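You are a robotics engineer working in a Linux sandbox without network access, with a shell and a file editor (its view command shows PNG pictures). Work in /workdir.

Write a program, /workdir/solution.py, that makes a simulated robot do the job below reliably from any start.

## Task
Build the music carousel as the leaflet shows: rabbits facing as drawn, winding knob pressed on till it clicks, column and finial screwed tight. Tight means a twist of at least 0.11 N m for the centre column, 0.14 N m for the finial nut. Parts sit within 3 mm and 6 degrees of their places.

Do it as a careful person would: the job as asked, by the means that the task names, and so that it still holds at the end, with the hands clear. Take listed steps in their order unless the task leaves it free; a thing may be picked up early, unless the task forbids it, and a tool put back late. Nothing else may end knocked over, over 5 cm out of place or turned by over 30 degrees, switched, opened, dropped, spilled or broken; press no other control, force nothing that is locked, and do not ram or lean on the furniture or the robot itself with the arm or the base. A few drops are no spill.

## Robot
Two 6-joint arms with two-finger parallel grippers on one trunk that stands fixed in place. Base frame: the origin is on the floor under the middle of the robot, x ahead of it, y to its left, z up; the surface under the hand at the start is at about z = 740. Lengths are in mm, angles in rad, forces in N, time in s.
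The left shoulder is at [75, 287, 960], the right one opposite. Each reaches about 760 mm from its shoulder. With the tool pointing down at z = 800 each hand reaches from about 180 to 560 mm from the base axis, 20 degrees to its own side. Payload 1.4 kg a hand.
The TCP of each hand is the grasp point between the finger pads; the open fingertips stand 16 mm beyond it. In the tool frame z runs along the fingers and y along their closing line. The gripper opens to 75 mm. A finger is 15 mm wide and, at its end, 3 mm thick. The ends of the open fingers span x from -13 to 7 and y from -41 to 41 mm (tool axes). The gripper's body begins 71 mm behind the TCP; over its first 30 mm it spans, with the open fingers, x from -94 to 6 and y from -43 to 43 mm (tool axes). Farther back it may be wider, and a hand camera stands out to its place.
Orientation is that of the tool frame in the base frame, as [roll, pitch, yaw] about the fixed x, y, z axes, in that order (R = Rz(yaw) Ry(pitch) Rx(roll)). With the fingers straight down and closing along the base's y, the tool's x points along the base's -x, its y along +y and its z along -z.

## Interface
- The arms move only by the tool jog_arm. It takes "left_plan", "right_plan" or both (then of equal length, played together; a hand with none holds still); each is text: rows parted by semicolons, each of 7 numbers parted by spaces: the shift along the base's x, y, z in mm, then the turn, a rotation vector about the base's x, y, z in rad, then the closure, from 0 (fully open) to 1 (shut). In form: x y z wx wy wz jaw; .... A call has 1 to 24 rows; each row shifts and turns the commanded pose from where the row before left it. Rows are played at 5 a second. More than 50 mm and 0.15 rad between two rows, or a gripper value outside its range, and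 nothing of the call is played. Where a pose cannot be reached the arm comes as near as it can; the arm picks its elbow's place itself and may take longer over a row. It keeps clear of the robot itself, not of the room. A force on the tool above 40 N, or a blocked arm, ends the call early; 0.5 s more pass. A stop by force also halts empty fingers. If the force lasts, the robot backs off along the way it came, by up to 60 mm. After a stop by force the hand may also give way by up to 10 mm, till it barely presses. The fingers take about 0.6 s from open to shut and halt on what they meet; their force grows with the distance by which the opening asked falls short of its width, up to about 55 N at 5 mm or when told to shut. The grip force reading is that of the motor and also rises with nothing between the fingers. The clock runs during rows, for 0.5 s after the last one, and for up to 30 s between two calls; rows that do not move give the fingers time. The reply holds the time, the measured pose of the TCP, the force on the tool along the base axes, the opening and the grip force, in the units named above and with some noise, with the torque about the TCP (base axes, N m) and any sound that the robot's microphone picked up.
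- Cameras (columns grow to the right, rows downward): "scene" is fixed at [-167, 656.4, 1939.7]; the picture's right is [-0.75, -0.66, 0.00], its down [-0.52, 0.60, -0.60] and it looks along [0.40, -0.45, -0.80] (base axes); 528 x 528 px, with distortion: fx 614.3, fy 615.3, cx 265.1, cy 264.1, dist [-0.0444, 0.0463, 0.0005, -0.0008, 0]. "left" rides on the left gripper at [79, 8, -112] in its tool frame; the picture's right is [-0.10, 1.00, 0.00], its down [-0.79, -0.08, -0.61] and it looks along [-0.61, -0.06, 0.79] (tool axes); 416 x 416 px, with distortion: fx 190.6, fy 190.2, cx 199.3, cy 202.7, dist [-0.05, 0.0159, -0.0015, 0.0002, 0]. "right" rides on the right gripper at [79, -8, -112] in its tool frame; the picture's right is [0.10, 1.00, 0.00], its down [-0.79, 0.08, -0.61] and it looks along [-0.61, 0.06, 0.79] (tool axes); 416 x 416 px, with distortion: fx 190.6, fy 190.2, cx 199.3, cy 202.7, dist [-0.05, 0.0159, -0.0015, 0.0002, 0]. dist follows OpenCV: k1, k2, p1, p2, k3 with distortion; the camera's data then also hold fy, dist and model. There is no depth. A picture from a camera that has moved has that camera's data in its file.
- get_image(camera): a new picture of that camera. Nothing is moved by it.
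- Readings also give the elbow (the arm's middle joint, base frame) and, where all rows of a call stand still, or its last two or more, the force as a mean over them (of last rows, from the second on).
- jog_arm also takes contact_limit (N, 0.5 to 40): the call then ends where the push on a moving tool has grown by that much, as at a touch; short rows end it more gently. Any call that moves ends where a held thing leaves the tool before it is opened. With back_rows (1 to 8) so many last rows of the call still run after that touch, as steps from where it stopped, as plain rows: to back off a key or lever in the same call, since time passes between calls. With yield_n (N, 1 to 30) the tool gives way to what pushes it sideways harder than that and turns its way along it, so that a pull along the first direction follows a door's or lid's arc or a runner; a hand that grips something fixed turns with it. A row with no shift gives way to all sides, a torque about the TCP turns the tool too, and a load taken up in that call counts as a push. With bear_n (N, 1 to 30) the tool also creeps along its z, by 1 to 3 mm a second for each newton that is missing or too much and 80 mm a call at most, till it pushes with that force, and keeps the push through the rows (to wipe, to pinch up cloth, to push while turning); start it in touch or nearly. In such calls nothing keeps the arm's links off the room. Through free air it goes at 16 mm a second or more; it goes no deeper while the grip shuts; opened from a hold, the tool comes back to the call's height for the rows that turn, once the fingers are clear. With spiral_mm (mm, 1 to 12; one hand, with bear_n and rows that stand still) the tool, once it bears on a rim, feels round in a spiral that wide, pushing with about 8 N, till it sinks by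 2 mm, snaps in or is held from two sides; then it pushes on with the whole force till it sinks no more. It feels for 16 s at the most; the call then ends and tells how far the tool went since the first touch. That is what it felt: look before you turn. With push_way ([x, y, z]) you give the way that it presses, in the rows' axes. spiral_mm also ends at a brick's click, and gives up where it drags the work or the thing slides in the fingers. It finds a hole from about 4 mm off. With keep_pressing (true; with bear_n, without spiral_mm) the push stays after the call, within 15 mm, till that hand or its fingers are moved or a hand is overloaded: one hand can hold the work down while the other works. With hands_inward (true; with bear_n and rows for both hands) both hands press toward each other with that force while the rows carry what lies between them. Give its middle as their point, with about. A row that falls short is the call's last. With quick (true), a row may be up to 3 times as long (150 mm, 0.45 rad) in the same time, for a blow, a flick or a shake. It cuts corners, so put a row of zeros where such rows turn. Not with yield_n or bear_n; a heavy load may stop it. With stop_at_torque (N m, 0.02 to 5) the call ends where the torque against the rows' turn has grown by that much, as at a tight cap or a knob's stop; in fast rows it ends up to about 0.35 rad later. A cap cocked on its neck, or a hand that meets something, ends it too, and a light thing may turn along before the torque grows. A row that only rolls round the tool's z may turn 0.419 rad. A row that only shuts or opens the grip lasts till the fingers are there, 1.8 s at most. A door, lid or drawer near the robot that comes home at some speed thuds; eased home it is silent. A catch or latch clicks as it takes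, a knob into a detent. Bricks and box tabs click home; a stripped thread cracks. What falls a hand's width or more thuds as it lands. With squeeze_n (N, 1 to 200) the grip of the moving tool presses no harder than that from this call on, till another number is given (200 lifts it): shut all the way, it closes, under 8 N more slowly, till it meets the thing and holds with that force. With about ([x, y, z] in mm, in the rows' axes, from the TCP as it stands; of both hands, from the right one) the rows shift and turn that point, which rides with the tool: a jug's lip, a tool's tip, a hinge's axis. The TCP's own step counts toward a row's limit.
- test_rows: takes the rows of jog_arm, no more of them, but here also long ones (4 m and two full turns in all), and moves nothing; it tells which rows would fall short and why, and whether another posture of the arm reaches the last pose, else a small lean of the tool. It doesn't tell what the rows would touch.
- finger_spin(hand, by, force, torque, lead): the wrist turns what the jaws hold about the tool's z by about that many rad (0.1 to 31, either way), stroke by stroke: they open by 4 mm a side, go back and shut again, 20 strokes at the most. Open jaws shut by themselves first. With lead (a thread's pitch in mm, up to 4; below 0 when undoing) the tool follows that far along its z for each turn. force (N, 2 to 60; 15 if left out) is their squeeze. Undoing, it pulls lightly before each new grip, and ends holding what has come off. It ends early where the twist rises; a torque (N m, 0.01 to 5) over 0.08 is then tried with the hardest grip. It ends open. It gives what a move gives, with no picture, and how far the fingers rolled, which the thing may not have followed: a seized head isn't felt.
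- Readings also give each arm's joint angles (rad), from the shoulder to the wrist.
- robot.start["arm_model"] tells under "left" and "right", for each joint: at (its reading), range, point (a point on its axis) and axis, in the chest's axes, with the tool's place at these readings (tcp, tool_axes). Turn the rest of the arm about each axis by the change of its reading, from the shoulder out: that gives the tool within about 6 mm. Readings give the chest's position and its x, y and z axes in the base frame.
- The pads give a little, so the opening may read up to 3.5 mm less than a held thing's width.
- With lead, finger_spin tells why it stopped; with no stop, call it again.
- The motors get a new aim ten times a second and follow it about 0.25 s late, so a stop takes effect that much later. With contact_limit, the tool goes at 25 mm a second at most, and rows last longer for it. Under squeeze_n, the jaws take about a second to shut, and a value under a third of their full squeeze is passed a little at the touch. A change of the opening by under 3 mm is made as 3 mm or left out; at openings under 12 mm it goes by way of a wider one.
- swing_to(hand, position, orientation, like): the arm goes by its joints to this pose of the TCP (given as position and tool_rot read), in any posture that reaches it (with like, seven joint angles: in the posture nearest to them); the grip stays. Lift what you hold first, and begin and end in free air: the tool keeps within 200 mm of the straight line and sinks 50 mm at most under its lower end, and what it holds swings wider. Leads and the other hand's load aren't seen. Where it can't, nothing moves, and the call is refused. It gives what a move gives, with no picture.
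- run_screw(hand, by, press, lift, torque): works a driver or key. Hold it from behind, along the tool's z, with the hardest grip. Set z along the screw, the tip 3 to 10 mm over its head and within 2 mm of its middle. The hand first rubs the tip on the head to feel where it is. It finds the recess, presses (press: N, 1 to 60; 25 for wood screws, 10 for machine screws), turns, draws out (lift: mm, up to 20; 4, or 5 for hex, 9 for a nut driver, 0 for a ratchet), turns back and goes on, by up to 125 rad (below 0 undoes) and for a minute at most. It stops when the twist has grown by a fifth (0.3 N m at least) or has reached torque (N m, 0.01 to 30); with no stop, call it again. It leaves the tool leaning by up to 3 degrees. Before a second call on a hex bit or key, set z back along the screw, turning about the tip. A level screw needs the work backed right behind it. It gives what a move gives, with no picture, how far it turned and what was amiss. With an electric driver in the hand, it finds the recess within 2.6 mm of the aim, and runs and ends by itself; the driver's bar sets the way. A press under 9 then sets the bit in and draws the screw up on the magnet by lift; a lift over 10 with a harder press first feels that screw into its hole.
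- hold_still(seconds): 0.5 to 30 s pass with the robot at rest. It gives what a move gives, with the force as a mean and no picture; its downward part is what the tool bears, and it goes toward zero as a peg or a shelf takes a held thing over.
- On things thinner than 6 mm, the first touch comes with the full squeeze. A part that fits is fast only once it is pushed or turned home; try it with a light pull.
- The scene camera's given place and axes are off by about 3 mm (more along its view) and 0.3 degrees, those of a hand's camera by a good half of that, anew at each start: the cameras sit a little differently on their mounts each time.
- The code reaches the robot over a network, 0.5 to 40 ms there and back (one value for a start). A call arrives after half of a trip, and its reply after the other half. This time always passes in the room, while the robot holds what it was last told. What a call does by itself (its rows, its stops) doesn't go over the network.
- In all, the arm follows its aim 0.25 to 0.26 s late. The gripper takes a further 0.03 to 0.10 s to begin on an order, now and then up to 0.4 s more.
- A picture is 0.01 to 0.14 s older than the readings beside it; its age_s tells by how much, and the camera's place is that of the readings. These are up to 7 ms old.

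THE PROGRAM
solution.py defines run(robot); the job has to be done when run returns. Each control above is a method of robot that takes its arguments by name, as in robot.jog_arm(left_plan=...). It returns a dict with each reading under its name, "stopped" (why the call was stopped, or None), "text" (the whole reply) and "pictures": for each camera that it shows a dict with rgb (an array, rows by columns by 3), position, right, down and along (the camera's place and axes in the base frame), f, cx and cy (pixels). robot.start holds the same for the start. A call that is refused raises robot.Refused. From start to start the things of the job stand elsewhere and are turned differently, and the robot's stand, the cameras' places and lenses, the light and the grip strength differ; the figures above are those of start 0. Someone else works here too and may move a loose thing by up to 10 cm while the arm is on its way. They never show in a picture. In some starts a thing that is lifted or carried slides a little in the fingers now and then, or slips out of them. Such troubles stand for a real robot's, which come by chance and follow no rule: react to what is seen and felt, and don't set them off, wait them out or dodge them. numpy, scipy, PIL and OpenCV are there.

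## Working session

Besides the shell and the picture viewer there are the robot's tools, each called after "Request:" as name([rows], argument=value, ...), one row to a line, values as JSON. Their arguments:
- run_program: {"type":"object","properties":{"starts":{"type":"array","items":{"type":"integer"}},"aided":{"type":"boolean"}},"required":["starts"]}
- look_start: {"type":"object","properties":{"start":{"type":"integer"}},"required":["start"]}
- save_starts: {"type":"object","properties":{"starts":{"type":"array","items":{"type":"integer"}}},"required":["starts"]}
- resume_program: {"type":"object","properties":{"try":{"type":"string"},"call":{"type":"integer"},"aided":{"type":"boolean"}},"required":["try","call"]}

Start 0 reads:
time_s: 0.0
left_position: [262.5, 78.6, 1010.8]
left_tool_rot: [3.14, 0.005, 3.138]
left_contact_force: [0.9, -0.5, 0.4]
left_moment: [-0.02, -0.02, 0.03]
left_opening: 75.0
left_grasp_force: 0.0
left_joint angles: [0.735, 0.232, 0.0, 1.442, 1.464, 1.576, 0.731]
left_elbow: [120.0, 245.8, 1217.0]
right_position: [237.0, -490.0, 999.4]
right_tool_rot: [-3.129, 0.002, 3.14]
right_contact_force: [-0.3, 0.0, 0.8]
right_moment: [-0.01, 0.02, 0.02]
right_opening: 75.0
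right_grasp_force: 0.1
right_joint angles: [-0.705, 0.068, 0.0, 1.677, 1.388, 1.58, -0.703]
right_elbow: [88.9, -324.0, 1223.0]
chest position: [-0.1, 0.0, 960.0]
chest axes: [[1.0, 0.0, 0.0], [0.0, 1.0, 0.0], [0.0, 0.0, 1.0]]
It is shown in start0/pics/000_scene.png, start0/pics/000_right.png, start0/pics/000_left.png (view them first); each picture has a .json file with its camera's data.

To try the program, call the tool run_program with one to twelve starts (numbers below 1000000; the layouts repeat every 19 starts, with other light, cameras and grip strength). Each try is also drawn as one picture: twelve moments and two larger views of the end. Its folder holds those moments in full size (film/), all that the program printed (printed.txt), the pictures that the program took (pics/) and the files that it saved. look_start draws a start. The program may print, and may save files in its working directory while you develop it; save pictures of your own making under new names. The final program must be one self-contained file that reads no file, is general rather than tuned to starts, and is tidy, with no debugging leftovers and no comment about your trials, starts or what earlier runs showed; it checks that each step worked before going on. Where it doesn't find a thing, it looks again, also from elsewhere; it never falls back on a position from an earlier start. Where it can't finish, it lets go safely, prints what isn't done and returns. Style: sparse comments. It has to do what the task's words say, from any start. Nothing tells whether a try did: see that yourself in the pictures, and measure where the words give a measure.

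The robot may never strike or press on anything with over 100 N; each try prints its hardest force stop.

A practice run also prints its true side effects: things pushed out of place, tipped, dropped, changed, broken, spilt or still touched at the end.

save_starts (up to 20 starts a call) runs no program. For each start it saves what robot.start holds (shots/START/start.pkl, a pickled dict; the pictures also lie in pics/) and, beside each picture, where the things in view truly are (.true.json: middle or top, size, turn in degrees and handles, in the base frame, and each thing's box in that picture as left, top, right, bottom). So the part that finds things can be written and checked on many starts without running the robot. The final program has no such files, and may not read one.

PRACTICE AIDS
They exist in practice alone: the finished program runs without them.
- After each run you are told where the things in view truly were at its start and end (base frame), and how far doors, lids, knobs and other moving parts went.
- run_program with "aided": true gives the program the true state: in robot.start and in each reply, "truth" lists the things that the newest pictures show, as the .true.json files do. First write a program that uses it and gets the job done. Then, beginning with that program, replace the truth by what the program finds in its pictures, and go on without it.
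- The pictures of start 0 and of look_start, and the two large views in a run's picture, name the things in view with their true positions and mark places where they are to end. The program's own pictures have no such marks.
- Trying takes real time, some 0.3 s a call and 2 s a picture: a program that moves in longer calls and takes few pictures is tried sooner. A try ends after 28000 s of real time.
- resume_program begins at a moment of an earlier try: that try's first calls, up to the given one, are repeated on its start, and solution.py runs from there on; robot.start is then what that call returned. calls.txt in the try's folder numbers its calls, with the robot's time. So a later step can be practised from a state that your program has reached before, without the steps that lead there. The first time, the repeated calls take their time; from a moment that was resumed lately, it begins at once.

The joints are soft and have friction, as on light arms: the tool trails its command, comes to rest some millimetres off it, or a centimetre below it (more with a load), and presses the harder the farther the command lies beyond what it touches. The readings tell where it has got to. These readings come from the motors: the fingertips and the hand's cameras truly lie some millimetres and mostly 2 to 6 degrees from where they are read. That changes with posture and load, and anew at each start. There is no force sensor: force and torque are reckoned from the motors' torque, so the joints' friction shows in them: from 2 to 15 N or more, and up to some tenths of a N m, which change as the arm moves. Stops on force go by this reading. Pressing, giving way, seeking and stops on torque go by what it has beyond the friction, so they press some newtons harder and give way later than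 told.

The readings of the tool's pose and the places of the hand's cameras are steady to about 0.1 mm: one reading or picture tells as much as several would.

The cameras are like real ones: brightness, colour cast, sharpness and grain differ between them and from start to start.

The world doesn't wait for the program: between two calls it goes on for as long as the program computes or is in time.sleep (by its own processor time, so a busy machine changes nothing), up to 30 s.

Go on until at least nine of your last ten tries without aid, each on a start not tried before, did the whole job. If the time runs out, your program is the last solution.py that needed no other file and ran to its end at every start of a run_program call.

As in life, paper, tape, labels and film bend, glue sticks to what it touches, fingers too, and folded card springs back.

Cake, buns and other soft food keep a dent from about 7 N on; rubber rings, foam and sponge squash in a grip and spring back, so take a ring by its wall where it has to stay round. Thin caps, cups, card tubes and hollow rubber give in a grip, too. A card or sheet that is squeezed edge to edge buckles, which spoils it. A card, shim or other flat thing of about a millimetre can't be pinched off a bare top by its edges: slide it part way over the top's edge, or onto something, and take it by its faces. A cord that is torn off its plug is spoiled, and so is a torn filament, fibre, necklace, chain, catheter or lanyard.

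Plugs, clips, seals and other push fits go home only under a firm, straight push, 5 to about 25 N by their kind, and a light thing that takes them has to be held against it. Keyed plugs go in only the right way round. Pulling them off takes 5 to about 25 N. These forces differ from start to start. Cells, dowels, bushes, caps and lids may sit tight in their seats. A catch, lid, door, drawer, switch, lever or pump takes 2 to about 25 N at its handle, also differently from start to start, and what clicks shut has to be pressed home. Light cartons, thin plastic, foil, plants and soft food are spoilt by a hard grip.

```bash
cd /workdir; ls -laR . | head -50; cat start0/pics/*.json; nproc; free -g; python3 -c "import cv2,scipy,numpy;print(cv2.__version__,scipy.__version__,numpy.__version__)"
```

```text
.:
total 16
drwxr-xr-x  4 agent agent 4096 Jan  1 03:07 .
drwxr-xr-x 22 root  root  4096 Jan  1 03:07 ..
drwxr-xr-x  2 agent agent 4096 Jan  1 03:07 pics
drwxr-xr-x  3 agent agent 4096 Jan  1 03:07 start0

./pics:
total 8
drwxr-xr-x 2 agent agent 4096 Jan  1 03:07 .
drwxr-xr-x 4 agent agent 4096 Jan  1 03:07 ..

./start0:
total 12
drwxr-xr-x 3 agent agent 4096 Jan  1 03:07 .
drwxr-xr-x 4 agent agent 4096 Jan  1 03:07 ..
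drwxr-xr-x 2 agent agent 4096 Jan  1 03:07 pics

./start0/pics:
total 916
drwxr-xr-x 2 agent agent   4096 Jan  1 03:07 .
drwxr-xr-x 3 agent agent   4096 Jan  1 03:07 ..
-rw-r--r-- 1 agent agent    272 Jan  1  1970 000_left.json
-rw-r--r-- 1 agent agent 231403 Jan  1  1970 000_left.png
-rw-r--r-- 1 agent agent    273 Jan  1  1970 000_right.json
-rw-r--r-- 1 agent agent 253538 Jan  1  1970 000_right.png
-rw-r--r-- 1 agent agent    277 Jan  1  1970 000_scene.json
-rw-r--r-- 1 agent agent 426689 Jan  1  1970 000_scene.png
{"position": [182.3, 86.3, 1122.2], "right": [0.0978, 0.9952, 0.0024], "down": [0.7838, -0.0785, 0.616], "along": [0.6132, -0.0584, -0.7878], "f": 190.6, "cx": 199.3, "cy": 202.7, "fy": 190.2, "dist": [-0.05, 0.0159, -0.0015, 0.0002, 0], "model": "radial", "age_s": 0.025}{"position": [157.7, -495.6, 1111.9], "right": [-0.098, 0.9951, -0.012], "down": [0.7869, 0.0848, 0.6113], "along": [0.6093, 0.0505, -0.7913], "f": 190.6, "cx": 199.3, "cy": 202.7, "fy": 190.2, "dist": [-0.05, 0.0159, -0.0015, 0.0002, 0], "model": "radial", "age_s": 0.026}{"position": [-167.0, 656.4, 1939.7], "right": [-0.7532, -0.6578, 0.0], "down": [-0.5248, 0.6009, -0.6028], "along": [0.3965, -0.4541, -0.7979], "f": 614.3, "cx": 265.1, "cy": 264.1, "fy": 615.3, "dist": [-0.0444, 0.0463, 0.0005, -0.0008, 0], "model": "radial", "age_s": 0.092}2
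               total        used        free      shared  buff/cache   available
Mem:               3           0           3           0           0           3
Swap:              0           0           0
4.12.0 1.16.1 2.3.5
```

View /workdir/start0/pics/000_scene.png

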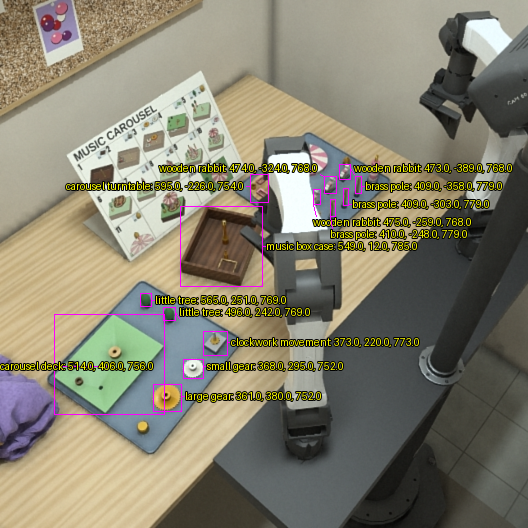

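View /workdir/start0/pics/000_right.png

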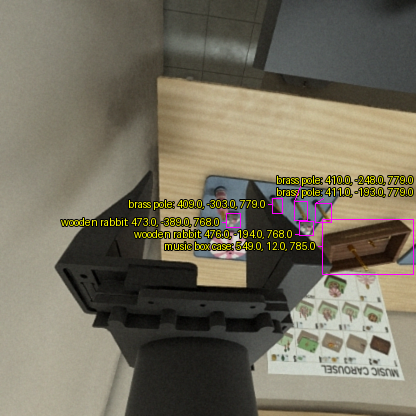

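View /workdir/start0/pics/000_left.png

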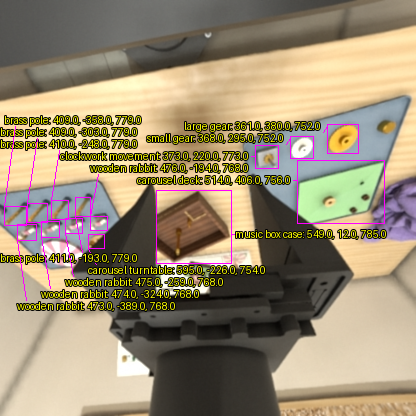

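Request:
save_starts(starts=[0,1,2,3,4,5,6,7,8,9,10,11,12,13,14,15,16,17,18])

```text
shots/0: start.pkl, pics/000_scene.true.json, pics/000_right.true.json, pics/000_left.true.json
shots/1: start.pkl, pics/000_scene.true.json, pics/000_right.true.json, pics/000_left.true.json
shots/2: start.pkl, pics/000_scene.true.json, pics/000_right.true.json, pics/000_left.true.json
shots/3: start.pkl, pics/000_scene.true.json, pics/000_right.true.json, pics/000_left.true.json
shots/4: start.pkl, pics/000_scene.true.json, pics/000_right.true.json, pics/000_left.true.json
shots/5: start.pkl, pics/000_scene.true.json, pics/000_right.true.json, pics/000_left.true.json
shots/6: start.pkl, pics/000_scene.true.json, pics/000_right.true.json, pics/000_left.true.json
shots/7: start.pkl, pics/000_scene.true.json, pics/000_right.true.json, pics/000_left.true.json
shots/8: start.pkl, pics/000_scene.true.json, pics/000_right.true.json, pics/000_left.true.json
shots/9: start.pkl, pics/000_scene.true.json, pics/000_right.true.json, pics/000_left.true.json
shots/10: start.pkl, pics/000_scene.true.json, pics/000_right.true.json, pics/000_left.true.json
shots/11: start.pkl, pics/000_scene.true.json, pics/000_right.true.json, pics/000_left.true.json
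shots/12: start.pkl, pics/000_scene.true.json, pics/000_right.true.json, pics/000_left.true.json
shots/13: start.pkl, pics/000_scene.true.json, pics/000_right.true.json, pics/000_left.true.json
shots/14: start.pkl, pics/000_scene.true.json, pics/000_right.true.json, pics/000_left.true.json
shots/15: start.pkl, pics/000_scene.true.json, pics/000_right.true.json, pics/000_left.true.json
shots/16: start.pkl, pics/000_scene.true.json, pics/000_right.true.json, pics/000_left.true.json
shots/17: start.pkl, pics/000_scene.true.json, pics/000_right.true.json, pics/000_left.true.json
shots/18: start.pkl, pics/000_scene.true.json, pics/000_right.true.json, pics/000_left.true.json
```

```bash
cd /workdir; ls -R shots | head -40; cat shots/0/pics/*scene*.true.json
```

```text
shots:
0
1
10
11
12
13
14
15
16
17
18
2
3
4
5
6
7
8
9

shots/0:
pics
start.pkl

shots/0/pics:
000_left.json
000_left.png
000_left.true.json
000_right.json
000_right.png
000_right.true.json
000_scene.json
000_scene.png
000_scene.true.json

shots/1:
pics
start.pkl

{"time_s": 0.0, "things": [{"name": "music box case", "centre": [549.0, 12.0, 785.0], "size": [190.0, 150.0, 90.0], "yaw": -64.0, "tilt": 0, "foot_top_z": [740.0, 830.0], "box": [180, 206, 262, 286]}, {"name": "clockwork movement", "centre": [373.0, 220.0, 773.0], "size": [42.0, 34.0, 57.0], "yaw": -82.0, "tilt": 0, "foot_top_z": [745.0, 802.0], "box": [203, 331, 227, 355]}, {"name": "small gear", "centre": [368.0, 295.0, 752.0], "size": [41.0, 41.0, 15.0], "yaw": -82.0, "tilt": 0, "foot_top_z": [745.0, 760.0], "box": [183, 359, 203, 378]}, {"name": "large gear", "centre": [361.0, 380.0, 752.0], "size": [54.0, 54.0, 15.0], "yaw": -82.0, "tilt": 0, "foot_top_z": [745.0, 760.0], "box": [153, 384, 181, 411]}, {"name": "carousel deck", "centre": [514.0,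 406.0, 756.0], "size": [190.0, 150.0, 22.0], "yaw": -82.0, "tilt": 0, "foot_top_z": [745.0, 767.0], "box": [54, 314, 164, 414]}, {"name": "carousel turntable", "centre": [595.0, -226.0, 754.0], "size": [112.0, 112.0, 18.0], "yaw": -91.0, "tilt": 0, "foot_top_z": [745.0, 763.0], "box": [250, 174, 268, 202]}, {"name": "little tree", "centre": [496.0, 242.0, 769.0], "size": [23.0, 23.0, 49.0], "yaw": -82.0, "tilt": 0, "foot_top_z": [745.0, 794.0], "box": [163, 307, 175, 320]}, {"name": "little tree", "centre": [565.0, 251.0, 769.0], "size": [23.0, 23.0, 49.0], "yaw": -82.0, "tilt": 0, "foot_top_z": [745.0, 794.0], "box": [140, 293, 151, 306]}, {"name": "wooden rabbit", "centre": [476.0, -194.0, 768.0], "size": [37.0, 10.0, 46.0], "yaw": -91.0, "tilt": 0, "foot_top_z": [745.0, 791.0]}, {"name": "brass pole", "centre": [411.0, -193.0, 779.0], "size": [8.0, 8.0, 68.0], "yaw": -91.0, "tilt": 0, "foot_top_z": [745.0, 813.0]}, {"name": "wooden rabbit", "centre": [475.0, -259.0, 768.0], "size": [37.0, 10.0, 46.0], "yaw": -91.0, "tilt": 0, "foot_top_z": [745.0, 791.0], "box": [313, 189, 320, 204]}, {"name": "brass pole", "centre": [410.0, -248.0, 779.0], "size": [8.0, 8.0, 68.0], "yaw": -91.0, "tilt": 0, "foot_top_z": [745.0, 813.0], "box": [330, 199, 335, 216]}, {"name": "wooden rabbit", "centre": [474.0, -324.0, 768.0], "size": [37.0, 10.0, 46.0], "yaw": -91.0, "tilt": 0, "foot_top_z": [745.0, 791.0], "box": [324, 176, 336, 193]}, {"name": "brass pole", "centre": [409.0, -303.0, 779.0], "size": [8.0, 8.0, 68.0], "yaw": -91.0, "tilt": 0, "foot_top_z": [745.0, 813.0], "box": [343, 188, 348, 205]}, {"name": "wooden rabbit", "centre": [473.0, -389.0, 768.0], "size": [37.0, 10.0, 46.0], "yaw": -91.0, "tilt": 0, "foot_top_z": [745.0, 791.0], "box": [339, 164, 350, 179]}, {"name": "brass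 pole", "centre": [409.0, -358.0, 779.0], "size": [8.0, 8.0, 68.0], "yaw": -91.0, "tilt": 0, "foot_top_z": [745.0, 813.0], "box": [355, 176, 361, 193]}]}
```

```bash
cd /workdir; cat > /tmp/a.py <<'E'
import json,pickle,numpy as np
for s in range(19):
    T=json.load(open(f'shots/{s}/pics/000_scene.true.json'))['things']
    print('--',s)
    print('; '.join(f"{t['name'].split()[0][:4]+t['name'].split()[-1][:4]} {t['centre'][0]:.0f},{t['centre'][1]:.0f},{t['foot_top_z'][0]:.0f} y{t['yaw']:.0f}" for t in T))
d=pickle.load(open('shots/0/start.pkl','rb'))
for k,v in d.items():
    if k=='pictures':
        for c in v: print(c,{a:(b if a!='rgb' else b.shape) for a,b in v[c].items()})
    else: print(k,repr(v))
E
python3 /tmp/a.py
```

```text
-- 0
musicase 549,12,740 y-64; clocmove 373,220,745 y-82; smalgear 368,295,745 y-82; larggear 361,380,745 y-82; carodeck 514,406,745 y-82; caroturn 595,-226,745 y-91; litttree 496,242,745 y-82; litttree 565,251,745 y-82; woodrabb 476,-194,745 y-91; braspole 411,-193,745 y-91; woodrabb 475,-259,745 y-91; braspole 410,-248,745 y-91; woodrabb 474,-324,745 y-91; braspole 409,-303,745 y-91; woodrabb 473,-389,745 y-91; braspole 409,-358,745 y-91
-- 1
musicase 525,95,740 y-83; clocmove 399,280,745 y-89; smalgear 402,355,745 y-89; larggear 405,440,745 y-89; carodeck 560,449,745 y-89; caroturn 590,-180,745 y-90; litttree 524,288,745 y-89; litttree 594,289,745 y-89; woodrabb 470,-150,745 y-90; braspole 405,-150,745 y-90; woodrabb 470,-215,745 y-90; braspole 405,-205,745 y-90; woodrabb 470,-280,745 y-90; braspole 405,-260,745 y-90; woodrabb 470,-345,745 y-90; braspole 405,-315,745 y-90
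-- 2
musicase 530,33,740 y-91; clocmove 356,254,745 y-103; smalgear 378,326,745 y-103; larggear 402,408,745 y-103; carodeck 554,377,745 y-103; caroturn 596,-237,745 y-92; litttree 479,231,745 y-103; litttree 547,215,745 y-103; woodrabb 477,-203,745 y-92; braspole 412,-201,745 y-92; woodrabb 475,-268,745 y-92; braspole 410,-256,745 y-92; woodrabb 473,-333,745 y-92; braspole 409,-311,745 y-92; woodrabb 471,-398,745 y-92; braspole 407,-366,745 y-92
-- 3
musicase 525,40,740 y-94; clocmove 381,210,745 y-83; smalgear 377,285,745 y-83; larggear 372,370,745 y-83; carodeck 525,394,745 y-83; caroturn 590,-230,745 y-90; litttree 505,230,745 y-83; litttree 574,238,745 y-83; woodrabb 470,-200,745 y-90; braspole 405,-200,745 y-90; braspole 405,-255,745 y-90; woodrabb 470,-330,745 y-90; braspole 405,-310,745 y-90; woodrabb 470,-395,745 y-90; braspole 405,-365,745 y-90; stricano 590,-375,745 y-90
-- 4
musicase 552,11,740 y-93; clocmove 384,208,745 y-97; smalgear 397,281,745 y-97; larggear 413,365,745 y-97; carodeck 567,352,745 y-97; caroturn 587,-229,745 y-88; litttree 508,198,745 y-97; litttree 578,189,745 y-97; woodrabb 466,-204,745 y-88; braspole 401,-207,745 y-88; woodrabb 468,-269,745 y-88; braspole 403,-262,745 y-88; woodrabb 471,-334,745 y-88; braspole 405,-317,745 y-88; woodrabb 474,-399,745 y-88; braspole 408,-372,745 y-88
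-- 5
musicase 560,14,740 y-103; clocmove 387,236,745 y-93; smalgear 397,311,745 y-93; larggear 407,395,745 y-93; carodeck 562,391,745 y-93; caroturn 582,-225,745 y-89; litttree 512,233,745 y-93; litttree 582,229,745 y-93; woodrabb 462,-196,745 y-89; braspole 397,-197,745 y-89; woodrabb 463,-261,745 y-89; braspole 397,-252,745 y-89; woodrabb 463,-326,745 y-89; braspole 398,-307,745 y-89; woodrabb 464,-391,745 y-89; braspole 399,-362,745 y-89
-- 6
musicase 560,26,740 y-78; clocmove 392,207,745 y-90; smalgear 397,282,745 y-90; larggear 402,367,745 y-90; carodeck 557,371,745 y-90; caroturn 590,-230,745 y-90; litttree 587,211,745 y-90; woodrabb 470,-200,745 y-90; braspole 405,-200,745 y-90; woodrabb 470,-265,745 y-90; braspole 405,-255,745 y-90; woodrabb 470,-330,745 y-90; braspole 405,-310,745 y-90; woodrabb 470,-395,745 y-90; braspole 405,-365,745 y-90; stricano 590,-375,745 y-90
-- 7
musicase 552,13,740 y-80; clocmove 402,236,745 y-92; smalgear 409,310,745 y-92; larggear 417,395,745 y-92; carodeck 573,395,745 y-92; caroturn 587,-221,745 y-88; litttree 527,236,745 y-92; litttree 597,234,745 y-92; woodrabb 465,-196,745 y-88; braspole 401,-199,745 y-88; woodrabb 468,-261,745 y-88; braspole 403,-254,745 y-88; woodrabb 471,-326,745 y-88; braspole 405,-309,745 y-88; woodrabb 473,-391,745 y-88; braspole 407,-364,745 y-88
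-- 8
musicase 448,-321,740 y-74; clocmove 343,-99,745 y-89; smalgear 346,-24,745 y-89; larggear 349,62,745 y-89; carodeck 504,70,745 y-89; caroturn 533,-554,745 y-88; litttree 467,-91,745 y-89; litttree 537,-89,745 y-89; woodrabb 412,-528,745 y-88; braspole 347,-530,745 y-88; woodrabb 414,-593,745 y-88; braspole 349,-585,745 y-88; woodrabb 416,-658,745 y-88; braspole 350,-640,745 y-88; woodrabb 418,-722,745 y-88; braspole 352,-695,745 y-88
-- 9
musicase 538,32,740 y-86; clocmove 397,209,745 y-91; smalgear 403,284,745 y-91; larggear 410,369,745 y-91; carodeck 565,371,745 y-91; caroturn 592,-220,745 y-89; litttree 522,212,745 y-91; litttree 592,211,745 y-91; woodrabb 471,-192,745 y-89; braspole 406,-193,745 y-89; woodrabb 472,-257,745 y-89; braspole 407,-248,745 y-89; woodrabb 473,-322,745 y-89; braspole 408,-303,745 y-89; woodrabb 474,-387,745 y-89; braspole 408,-358,745 y-89
-- 10
musicase 525,5,740 y-90; clocmove 353,224,745 y-104; smalgear 375,295,745 y-104; larggear 400,377,745 y-104; carodeck 552,345,745 y-104; caroturn 582,-222,745 y-90; litttree 475,199,745 y-104; litttree 543,182,745 y-104; woodrabb 462,-191,745 y-90; braspole 397,-191,745 y-90; woodrabb 462,-256,745 y-90; braspole 397,-246,745 y-90; woodrabb 461,-321,745 y-90; braspole 396,-301,745 y-90; woodrabb 461,-386,745 y-90; braspole 396,-356,745 y-90
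-- 11
musicase 529,20,740 y-87; clocmove 377,226,745 y-99; smalgear 394,300,745 y-99; larggear 411,383,745 y-99; carodeck 565,364,745 y-99; caroturn 589,-236,745 y-93; litttree 502,212,745 y-99; litttree 571,202,745 y-99; woodrabb 471,-199,745 y-93; braspole 406,-196,745 y-93; woodrabb 467,-264,745 y-93; braspole 403,-251,745 y-93; woodrabb 464,-329,745 y-93; braspole 400,-306,745 y-93; woodrabb 461,-394,745 y-93; braspole 397,-361,745 y-93
-- 12
musicase 466,-312,740 y-110; clocmove 338,-96,745 y-90; smalgear 343,-21,745 y-90; larggear 348,64,745 y-90; carodeck 503,70,745 y-90; caroturn 544,-570,745 y-90; litttree 463,-90,745 y-90; litttree 533,-90,745 y-90; woodrabb 424,-540,745 y-90; braspole 359,-540,745 y-90; woodrabb 424,-605,745 y-90; braspole 359,-595,745 y-90; woodrabb 424,-670,745 y-90; braspole 359,-650,745 y-90; woodrabb 424,-735,745 y-90; braspole 359,-705,745 y-90
-- 13
musicase 433,-323,740 y-103; clocmove 329,-98,745 y-94; smalgear 339,-23,745 y-94; larggear 350,61,745 y-94; carodeck 505,55,745 y-94; caroturn 536,-565,745 y-89; litttree 454,-101,745 y-94; litttree 524,-106,745 y-94; woodrabb 415,-537,745 y-89; braspole 350,-539,745 y-89; woodrabb 416,-602,745 y-89; braspole 351,-594,745 y-89; woodrabb 418,-667,745 y-89; braspole 352,-649,745 y-89; woodrabb 419,-732,745 y-89; braspole 353,-703,745 y-89
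-- 14
musicase 556,27,740 y-86; clocmove 394,218,745 y-85; smalgear 392,293,745 y-85; larggear 390,378,745 y-85; carodeck 544,397,745 y-85; caroturn 584,-223,745 y-91; litttree 518,234,745 y-85; litttree 588,240,745 y-85; woodrabb 465,-191,745 y-91; braspole 400,-191,745 y-91; woodrabb 464,-256,745 y-91; braspole 399,-246,745 y-91; woodrabb 463,-321,745 y-91; braspole 398,-301,745 y-91; woodrabb 462,-386,745 y-91; braspole 398,-356,745 y-91
-- 15
musicase 528,46,740 y-96; clocmove 384,240,745 y-93; smalgear 393,315,745 y-93; larggear 403,400,745 y-93; carodeck 558,396,745 y-93; caroturn 590,-230,745 y-90; litttree 509,238,745 y-93; litttree 579,234,745 y-93; woodrabb 470,-200,745 y-90; braspole 405,-200,745 y-90; woodrabb 470,-265,745 y-90; braspole 405,-255,745 y-90; woodrabb 470,-330,745 y-90; braspole 405,-310,745 y-90; woodrabb 470,-395,745 y-90; braspole 405,-365,745 y-90
-- 16
musicase 456,-311,740 y-102; clocmove 335,-123,745 y-90; smalgear 340,-48,745 y-90; larggear 344,37,745 y-90; carodeck 499,42,745 y-90; caroturn 544,-555,745 y-91; litttree 460,-118,745 y-90; litttree 530,-117,745 y-90; woodrabb 425,-523,745 y-91; braspole 360,-523,745 y-91; woodrabb 424,-588,745 y-91; braspole 359,-578,745 y-91; woodrabb 424,-653,745 y-91; braspole 359,-633,745 y-91; woodrabb 423,-718,745 y-91; braspole 358,-688,745 y-91
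-- 17
musicase 546,37,740 y-97; clocmove 371,242,745 y-96; smalgear 385,316,745 y-96; larggear 399,400,745 y-96; carodeck 554,388,745 y-96; caroturn 591,-206,745 y-89; litttree 496,233,745 y-96; litttree 566,225,745 y-96; woodrabb 470,-178,745 y-89; braspole 406,-179,745 y-89; woodrabb 472,-243,745 y-89; braspole 407,-234,745 y-89; woodrabb 473,-308,745 y-89; braspole 408,-289,745 y-89; woodrabb 474,-373,745 y-89; braspole 409,-344,745 y-89
-- 18
musicase 530,14,740 y-90; clocmove 377,243,745 y-96; smalgear 390,317,745 y-96; larggear 404,401,745 y-96; carodeck 559,389,745 y-96; caroturn 589,-213,745 y-89; litttree 502,234,745 y-96; litttree 571,227,745 y-96; woodrabb 469,-186,745 y-89; braspole 404,-187,745 y-89; woodrabb 470,-251,745 y-89; braspole 405,-242,745 y-89; woodrabb 472,-316,745 y-89; braspole 406,-297,745 y-89; woodrabb 473,-381,745 y-89; braspole 407,-352,745 y-89
stopped None
text 'time_s: 0.0\nleft_position: [262.5, 78.6, 1010.8]\nleft_tool_rot: [3.14, 0.005, 3.138]\nleft_contact_force: [0.9, -0.5, 0.4]\nleft_moment: [-0.02, -0.02, 0.03]\nleft_opening: 75.0\nleft_grasp_force: 0.0\nleft_joint angles: [0.735, 0.232, 0.0, 1.442, 1.464, 1.576, 0.731]\nleft_elbow: [120.0, 245.8, 1217.0]\nright_position: [237.0, -490.0, 999.4]\nright_tool_rot: [-3.129, 0.002, 3.14]\nright_contact_force: [-0.3, 0.0, 0.8]\nright_moment: [-0.01, 0.02, 0.02]\nright_opening: 75.0\nright_grasp_force: 0.1\nright_joint angles: [-0.705, 0.068, 0.0, 1.677, 1.388, 1.58, -0.703]\nright_elbow: [88.9, -324.0, 1223.0]\nchest position: [-0.1, 0.0, 960.0]\nchest axes: [[1.0, 0.0, 0.0], [0.0, 1.0, 0.0], [0.0, 0.0, 1.0]]'
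time_s 0.0
left_position [262.5, 78.6, 1010.8]
left_tool_rot [3.14, 0.005, 3.138]
left_contact_force [0.9, -0.5, 0.4]
left_moment [-0.02, -0.02, 0.03]
left_opening 75.0
left_grasp_force 0.0
left_joint angles [0.735, 0.232, 0.0, 1.442, 1.464, 1.576, 0.731]
left_elbow [120.0, 245.8, 1217.0]
right_position [237.0, -490.0, 999.4]
right_tool_rot [-3.129, 0.002, 3.14]
right_contact_force [-0.3, 0.0, 0.8]
right_moment [-0.01, 0.02, 0.02]
right_opening 75.0
right_grasp_force 0.1
right_joint angles [-0.705, 0.068, 0.0, 1.677, 1.388, 1.58, -0.703]
right_elbow [88.9, -324.0, 1223.0]
chest position [-0.1, 0.0, 960.0]
chest axes [[1.0, 0.0, 0.0], [0.0, 1.0, 0.0], [0.0, 0.0, 1.0]]
scene {'position': array([-167. ,  656.4, 1939.7]), 'right': array([-0.7532, -0.6578,  0.    ]), 'down': array([-0.5248,  0.6009, -0.6028]), 'along': array([ 0.3965, -0.4541, -0.7979]), 'f': 614.3, 'cx': 265.1, 'cy': 264.1, 'fy': 615.3, 'dist': array([-0.0444,  0.0463,  0.0005, -0.0008,  0.    ]), 'model': 'radial', 'age_s': 0.092, 'rgb': (528, 528, 3)}
right {'position': array([ 157.7, -495.6, 1111.9]), 'right': array([-0.098 ,  0.9951, -0.012 ]), 'down': array([0.7869, 0.0848, 0.6113]), 'along': array([ 0.6093,  0.0505, -0.7913]), 'f': 190.6, 'cx': 199.3, 'cy': 202.7, 'fy': 190.2, 'dist': array([-0.05  ,  0.0159, -0.0015,  0.0002,  0.    ]), 'model': 'radial', 'age_s': 0.026, 'rgb': (416, 416, 3)}
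left {'position': array([ 182.3,   86.3, 1122.2]), 'right': array([0.0978, 0.9952, 0.0024]), 'down': array([ 0.7838, -0.0785,  0.616 ]), 'along': array([ 0.6132, -0.0584, -0.7878]), 'f': 190.6, 'cx': 199.3, 'cy': 202.7, 'fy': 190.2, 'dist': array([-0.05  ,  0.0159, -0.0015,  0.0002,  0.    ]), 'model': 'radial', 'age_s': 0.025, 'rgb': (416, 416, 3)}
arm_model {'left': {'at': [0.73443, 0.233, 0.0, 1.44094, 1.46433, 1.57568, 0.73182], 'range': [[-2.58309, 3.01942], [-1.53589, 2.05949], [0.0, 0.0], [0.03491, 3.05433], [-1.53589, 1.53589], [0.03491, 3.10669], [-2.05949, 2.05949]], 'point': [[60.0, 300.0, -40.9], [74.8, 286.6, 0.0], [74.8, 286.6, 0.0], [120.1, 245.7, 256.9], [305.5, 78.3, 291.4], [335.0, 51.7, 217.5], [305.9, 78.2, 182.1]], 'axis': [[0.0, 0.0, -1.0], [0.6702, 0.7422, 0.0], [0.0, 0.0, 0.0], [0.6702, 0.7422, 0.0], [0.6702, 0.7422, 0.0], [0.7422, -0.6702, 0.0034], [-0.0058, -0.0014, 1.0]], 'slides': [False, False, False, False, False, False, False], 'tcp': [262.7, 78.5, 50.8], 'tool_axes': [[-1.0, 0.0027, -0.0058], [0.0027, 1.0, 0.0014], [0.0058, 0.0014, -1.0]]}, 'right': {'at': [-0.70529, 0.0672, 0.0, 1.67813, 1.38771, 1.5797, -0.70372], 'range': [[-2.58309, 3.01942], [-1.53589, 2.05949], [0.0, 0.0], [0.03491, 3.05433], [-1.53589, 1.53589], [0.03491, 3.10669], [-2.05949, 2.05949]], 'point': [[60.0, -300.0, -40.9], [75.2, -312.9, 0.0], [75.2, -312.9, 0.0], [88.7, -324.4, 263.4], [280.4, -487.6, 280.0], [311.0, -513.6, 206.3], [280.9, -488.5, 170.7]], 'axis': [[0.0, 0.0, 1.0], [0.6482, 0.7615, 0.0], [0.0, 0.0, 0.0], [0.6482, 0.7615, 0.0], [0.6482, 0.7615, 0.0], [-0.7614, 0.6482, -0.0087], [0.0009, -0.0123, -0.9999]], 'slides': [False, False, False, False, False, False, False], 'tcp': [237.0, -490.0, 39.6], 'tool_axes': [[-1.0, 0.0015, -0.0009], [0.0015, 0.9999, -0.0123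], [0.0009, -0.0123, -0.9999]]}}
```

```bash
cd /workdir; mkdir -p v; cat > /tmp/b.py <<'E'
import pickle,numpy as np,cv2
ims=[]
for s in range(19):
    d=pickle.load(open(f'shots/{s}/start.pkl','rb'))
    ims.append(d['pictures']['scene']['rgb'][:,:,::-1])
cv2.imwrite('v/m1.png',np.vstack([np.hstack(ims[i*3:i*3+3]) for i in range(3)]))
cv2.imwrite('v/m2.png',np.vstack([np.hstack(ims[9+i*3:9+i*3+3]) for i in range(3)]))
cv2.imwrite('v/s0.png',cv2.resize(ims[0][50:470,30:400],None,fx=3,fy=3,interpolation=cv2.INTER_CUBIC))
E
python3 /tmp/b.py
```

```text
(no output)
```

View /workdir/v/m1.png

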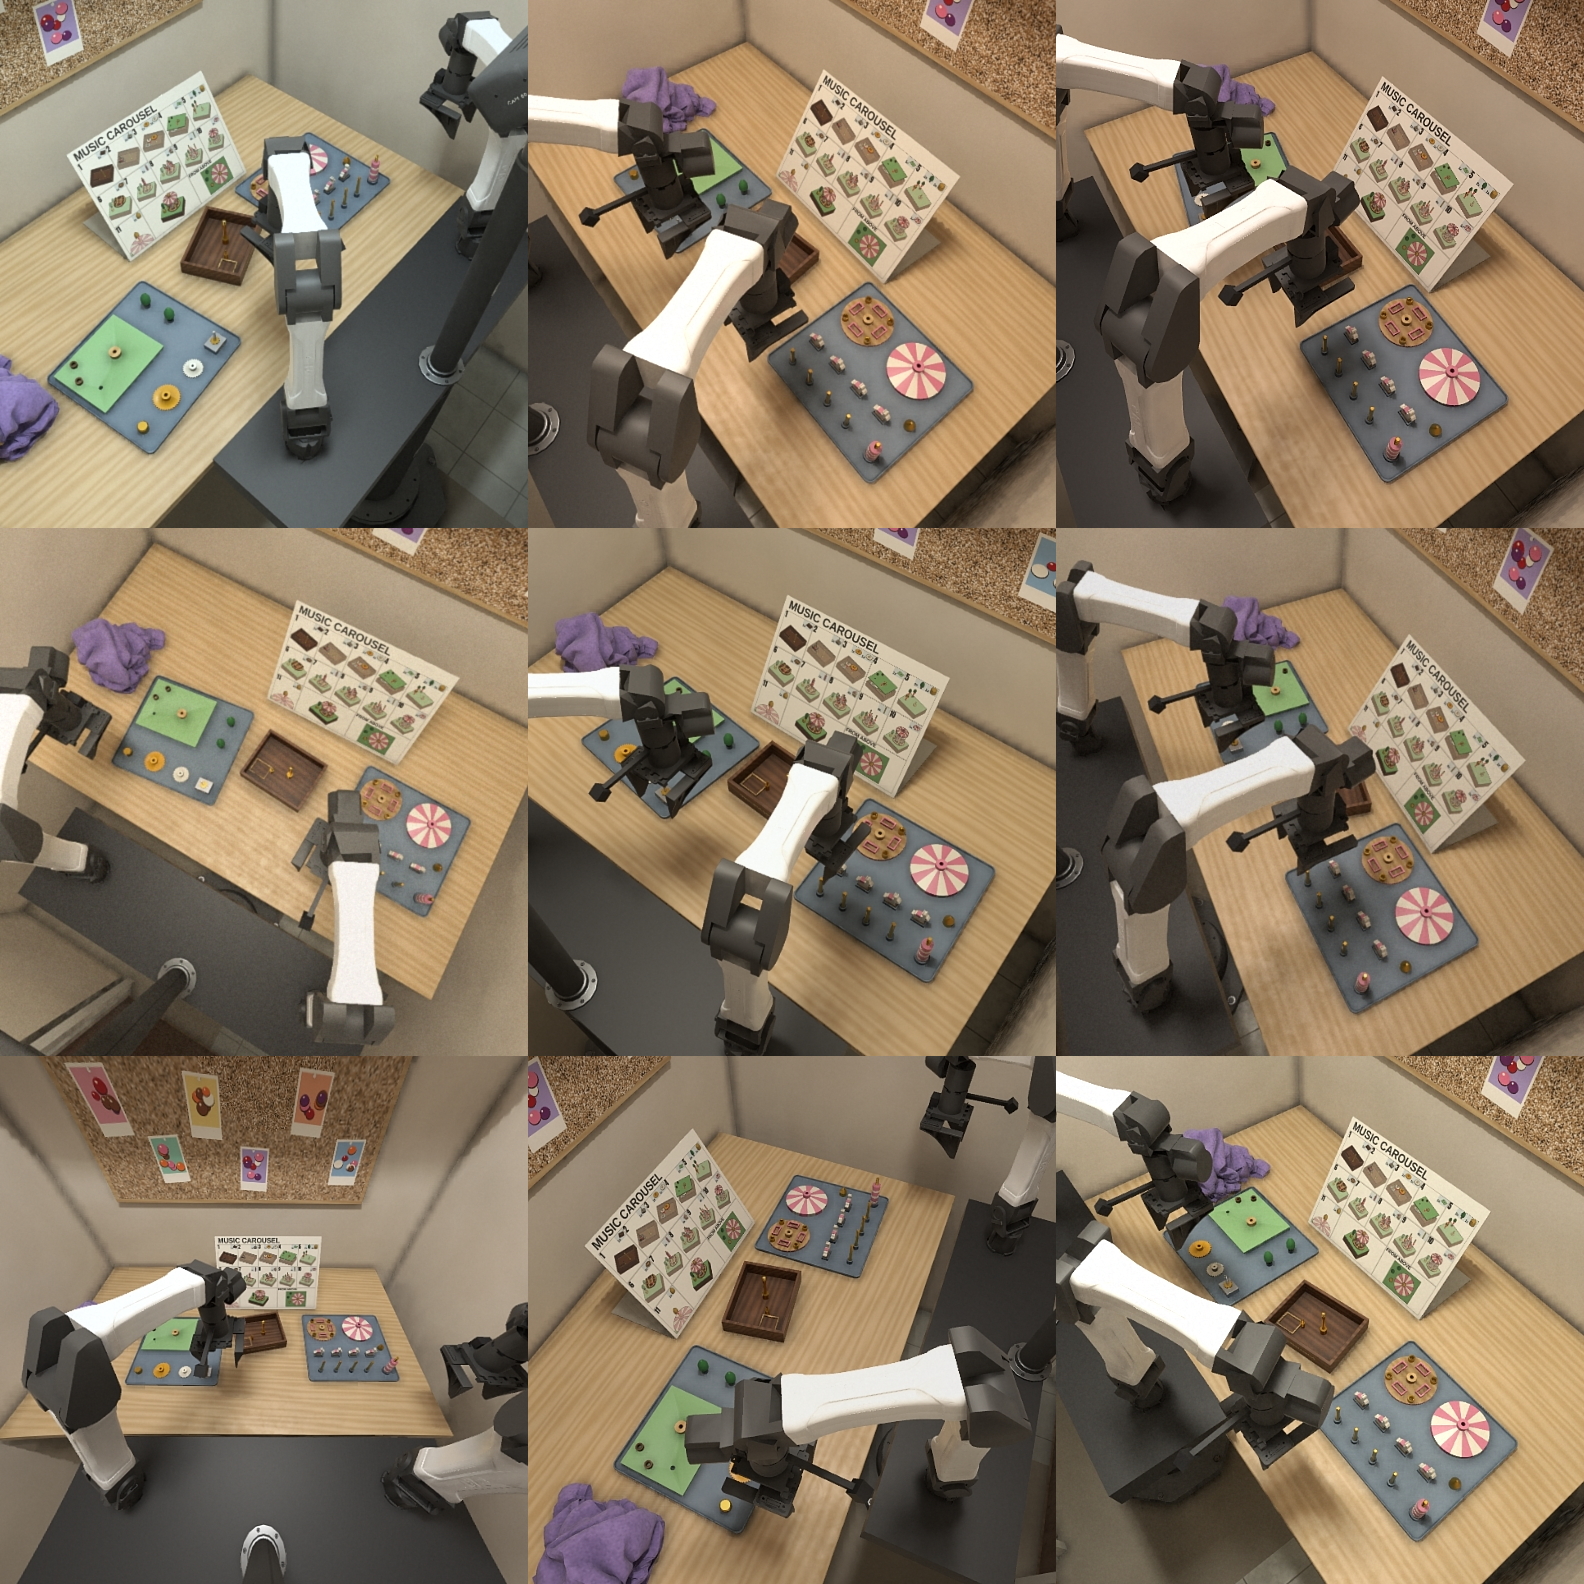

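View /workdir/v/s0.png

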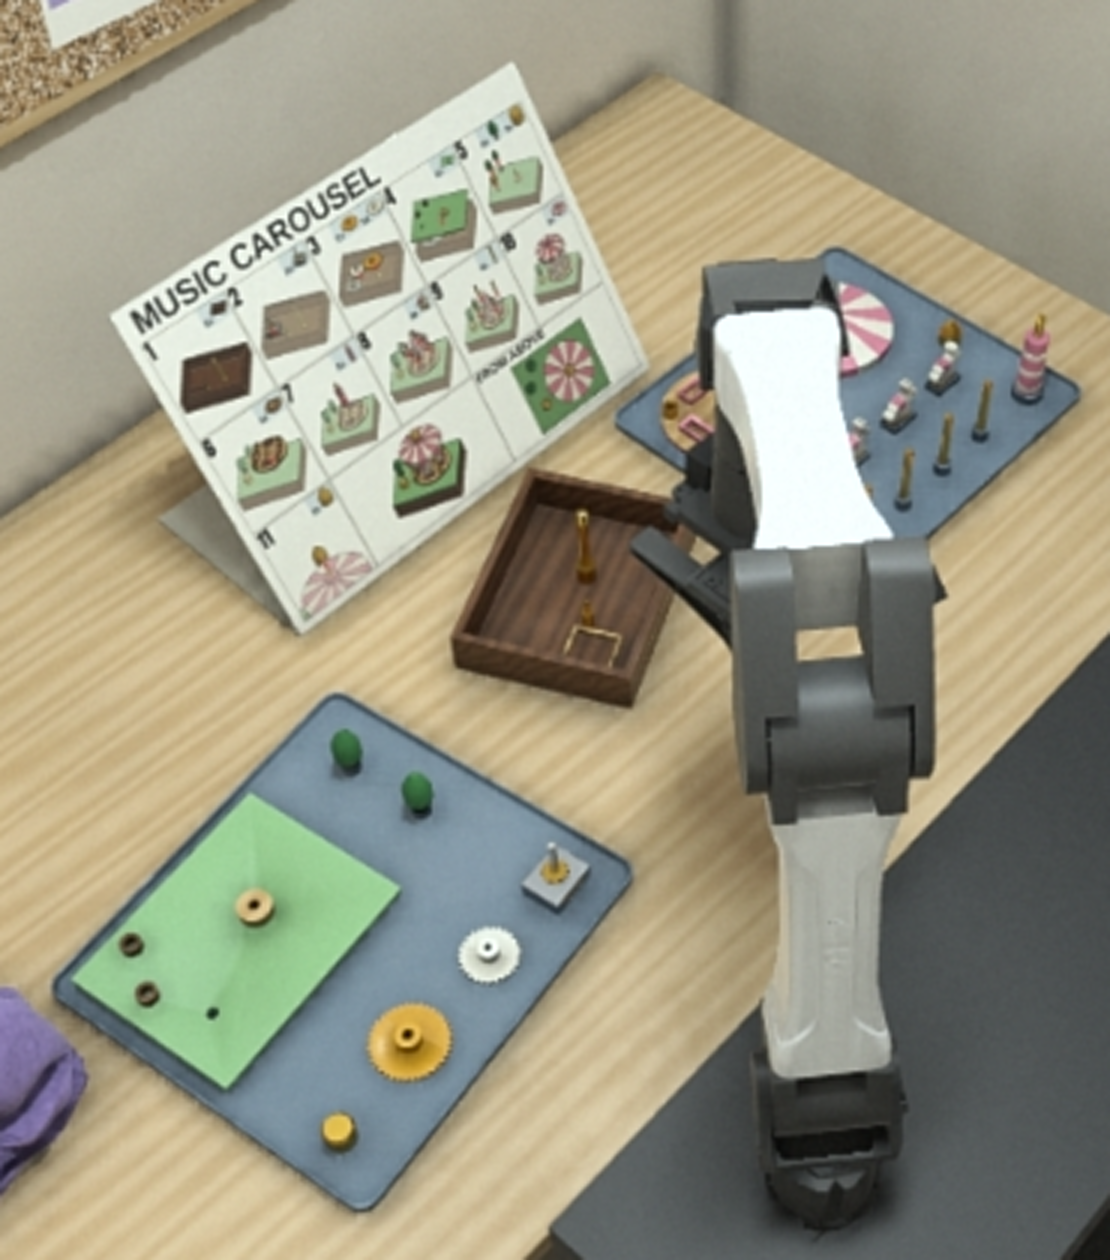

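Request:
look_start(start=3)

```text
time_s: 0.0
left_position: [281.7, 432.4, 1003.3]
left_tool_rot: [3.129, 0.002, -3.137]
left_contact_force: [0.4, -0.1, 0.1]
left_moment: [0.03, 0.02, 0.0]
left_opening: 74.9
left_grasp_force: 0.1
left_joint angles: [-0.456, 0.091, 0.0, 1.637, 1.405, 1.581, -0.452]
left_elbow: [98.8, 319.0, 1222.9]
right_position: [298.0, -149.6, 1011.7]
right_tool_rot: [3.134, 0.002, -3.138]
right_contact_force: [0.0, 0.6, -0.8]
right_moment: [0.0, 0.01, 0.0]
right_opening: 74.9
right_grasp_force: 0.1
right_joint angles: [0.487, 0.183, 0.0, 1.497, 1.456, 1.566, 0.483]
right_elbow: [119.7, -267.9, 1220.0]
chest position: [-0.2, -0.2, 960.0]
chest axes: [[1.0, 0.0004, 0.0], [-0.0004, 1.0, 0.0], [0.0, 0.0, 1.0]]
pictures: runs/002_start3/pics/000_scene.png, runs/002_start3/pics/000_right.png, runs/002_start3/pics/000_left.png
```

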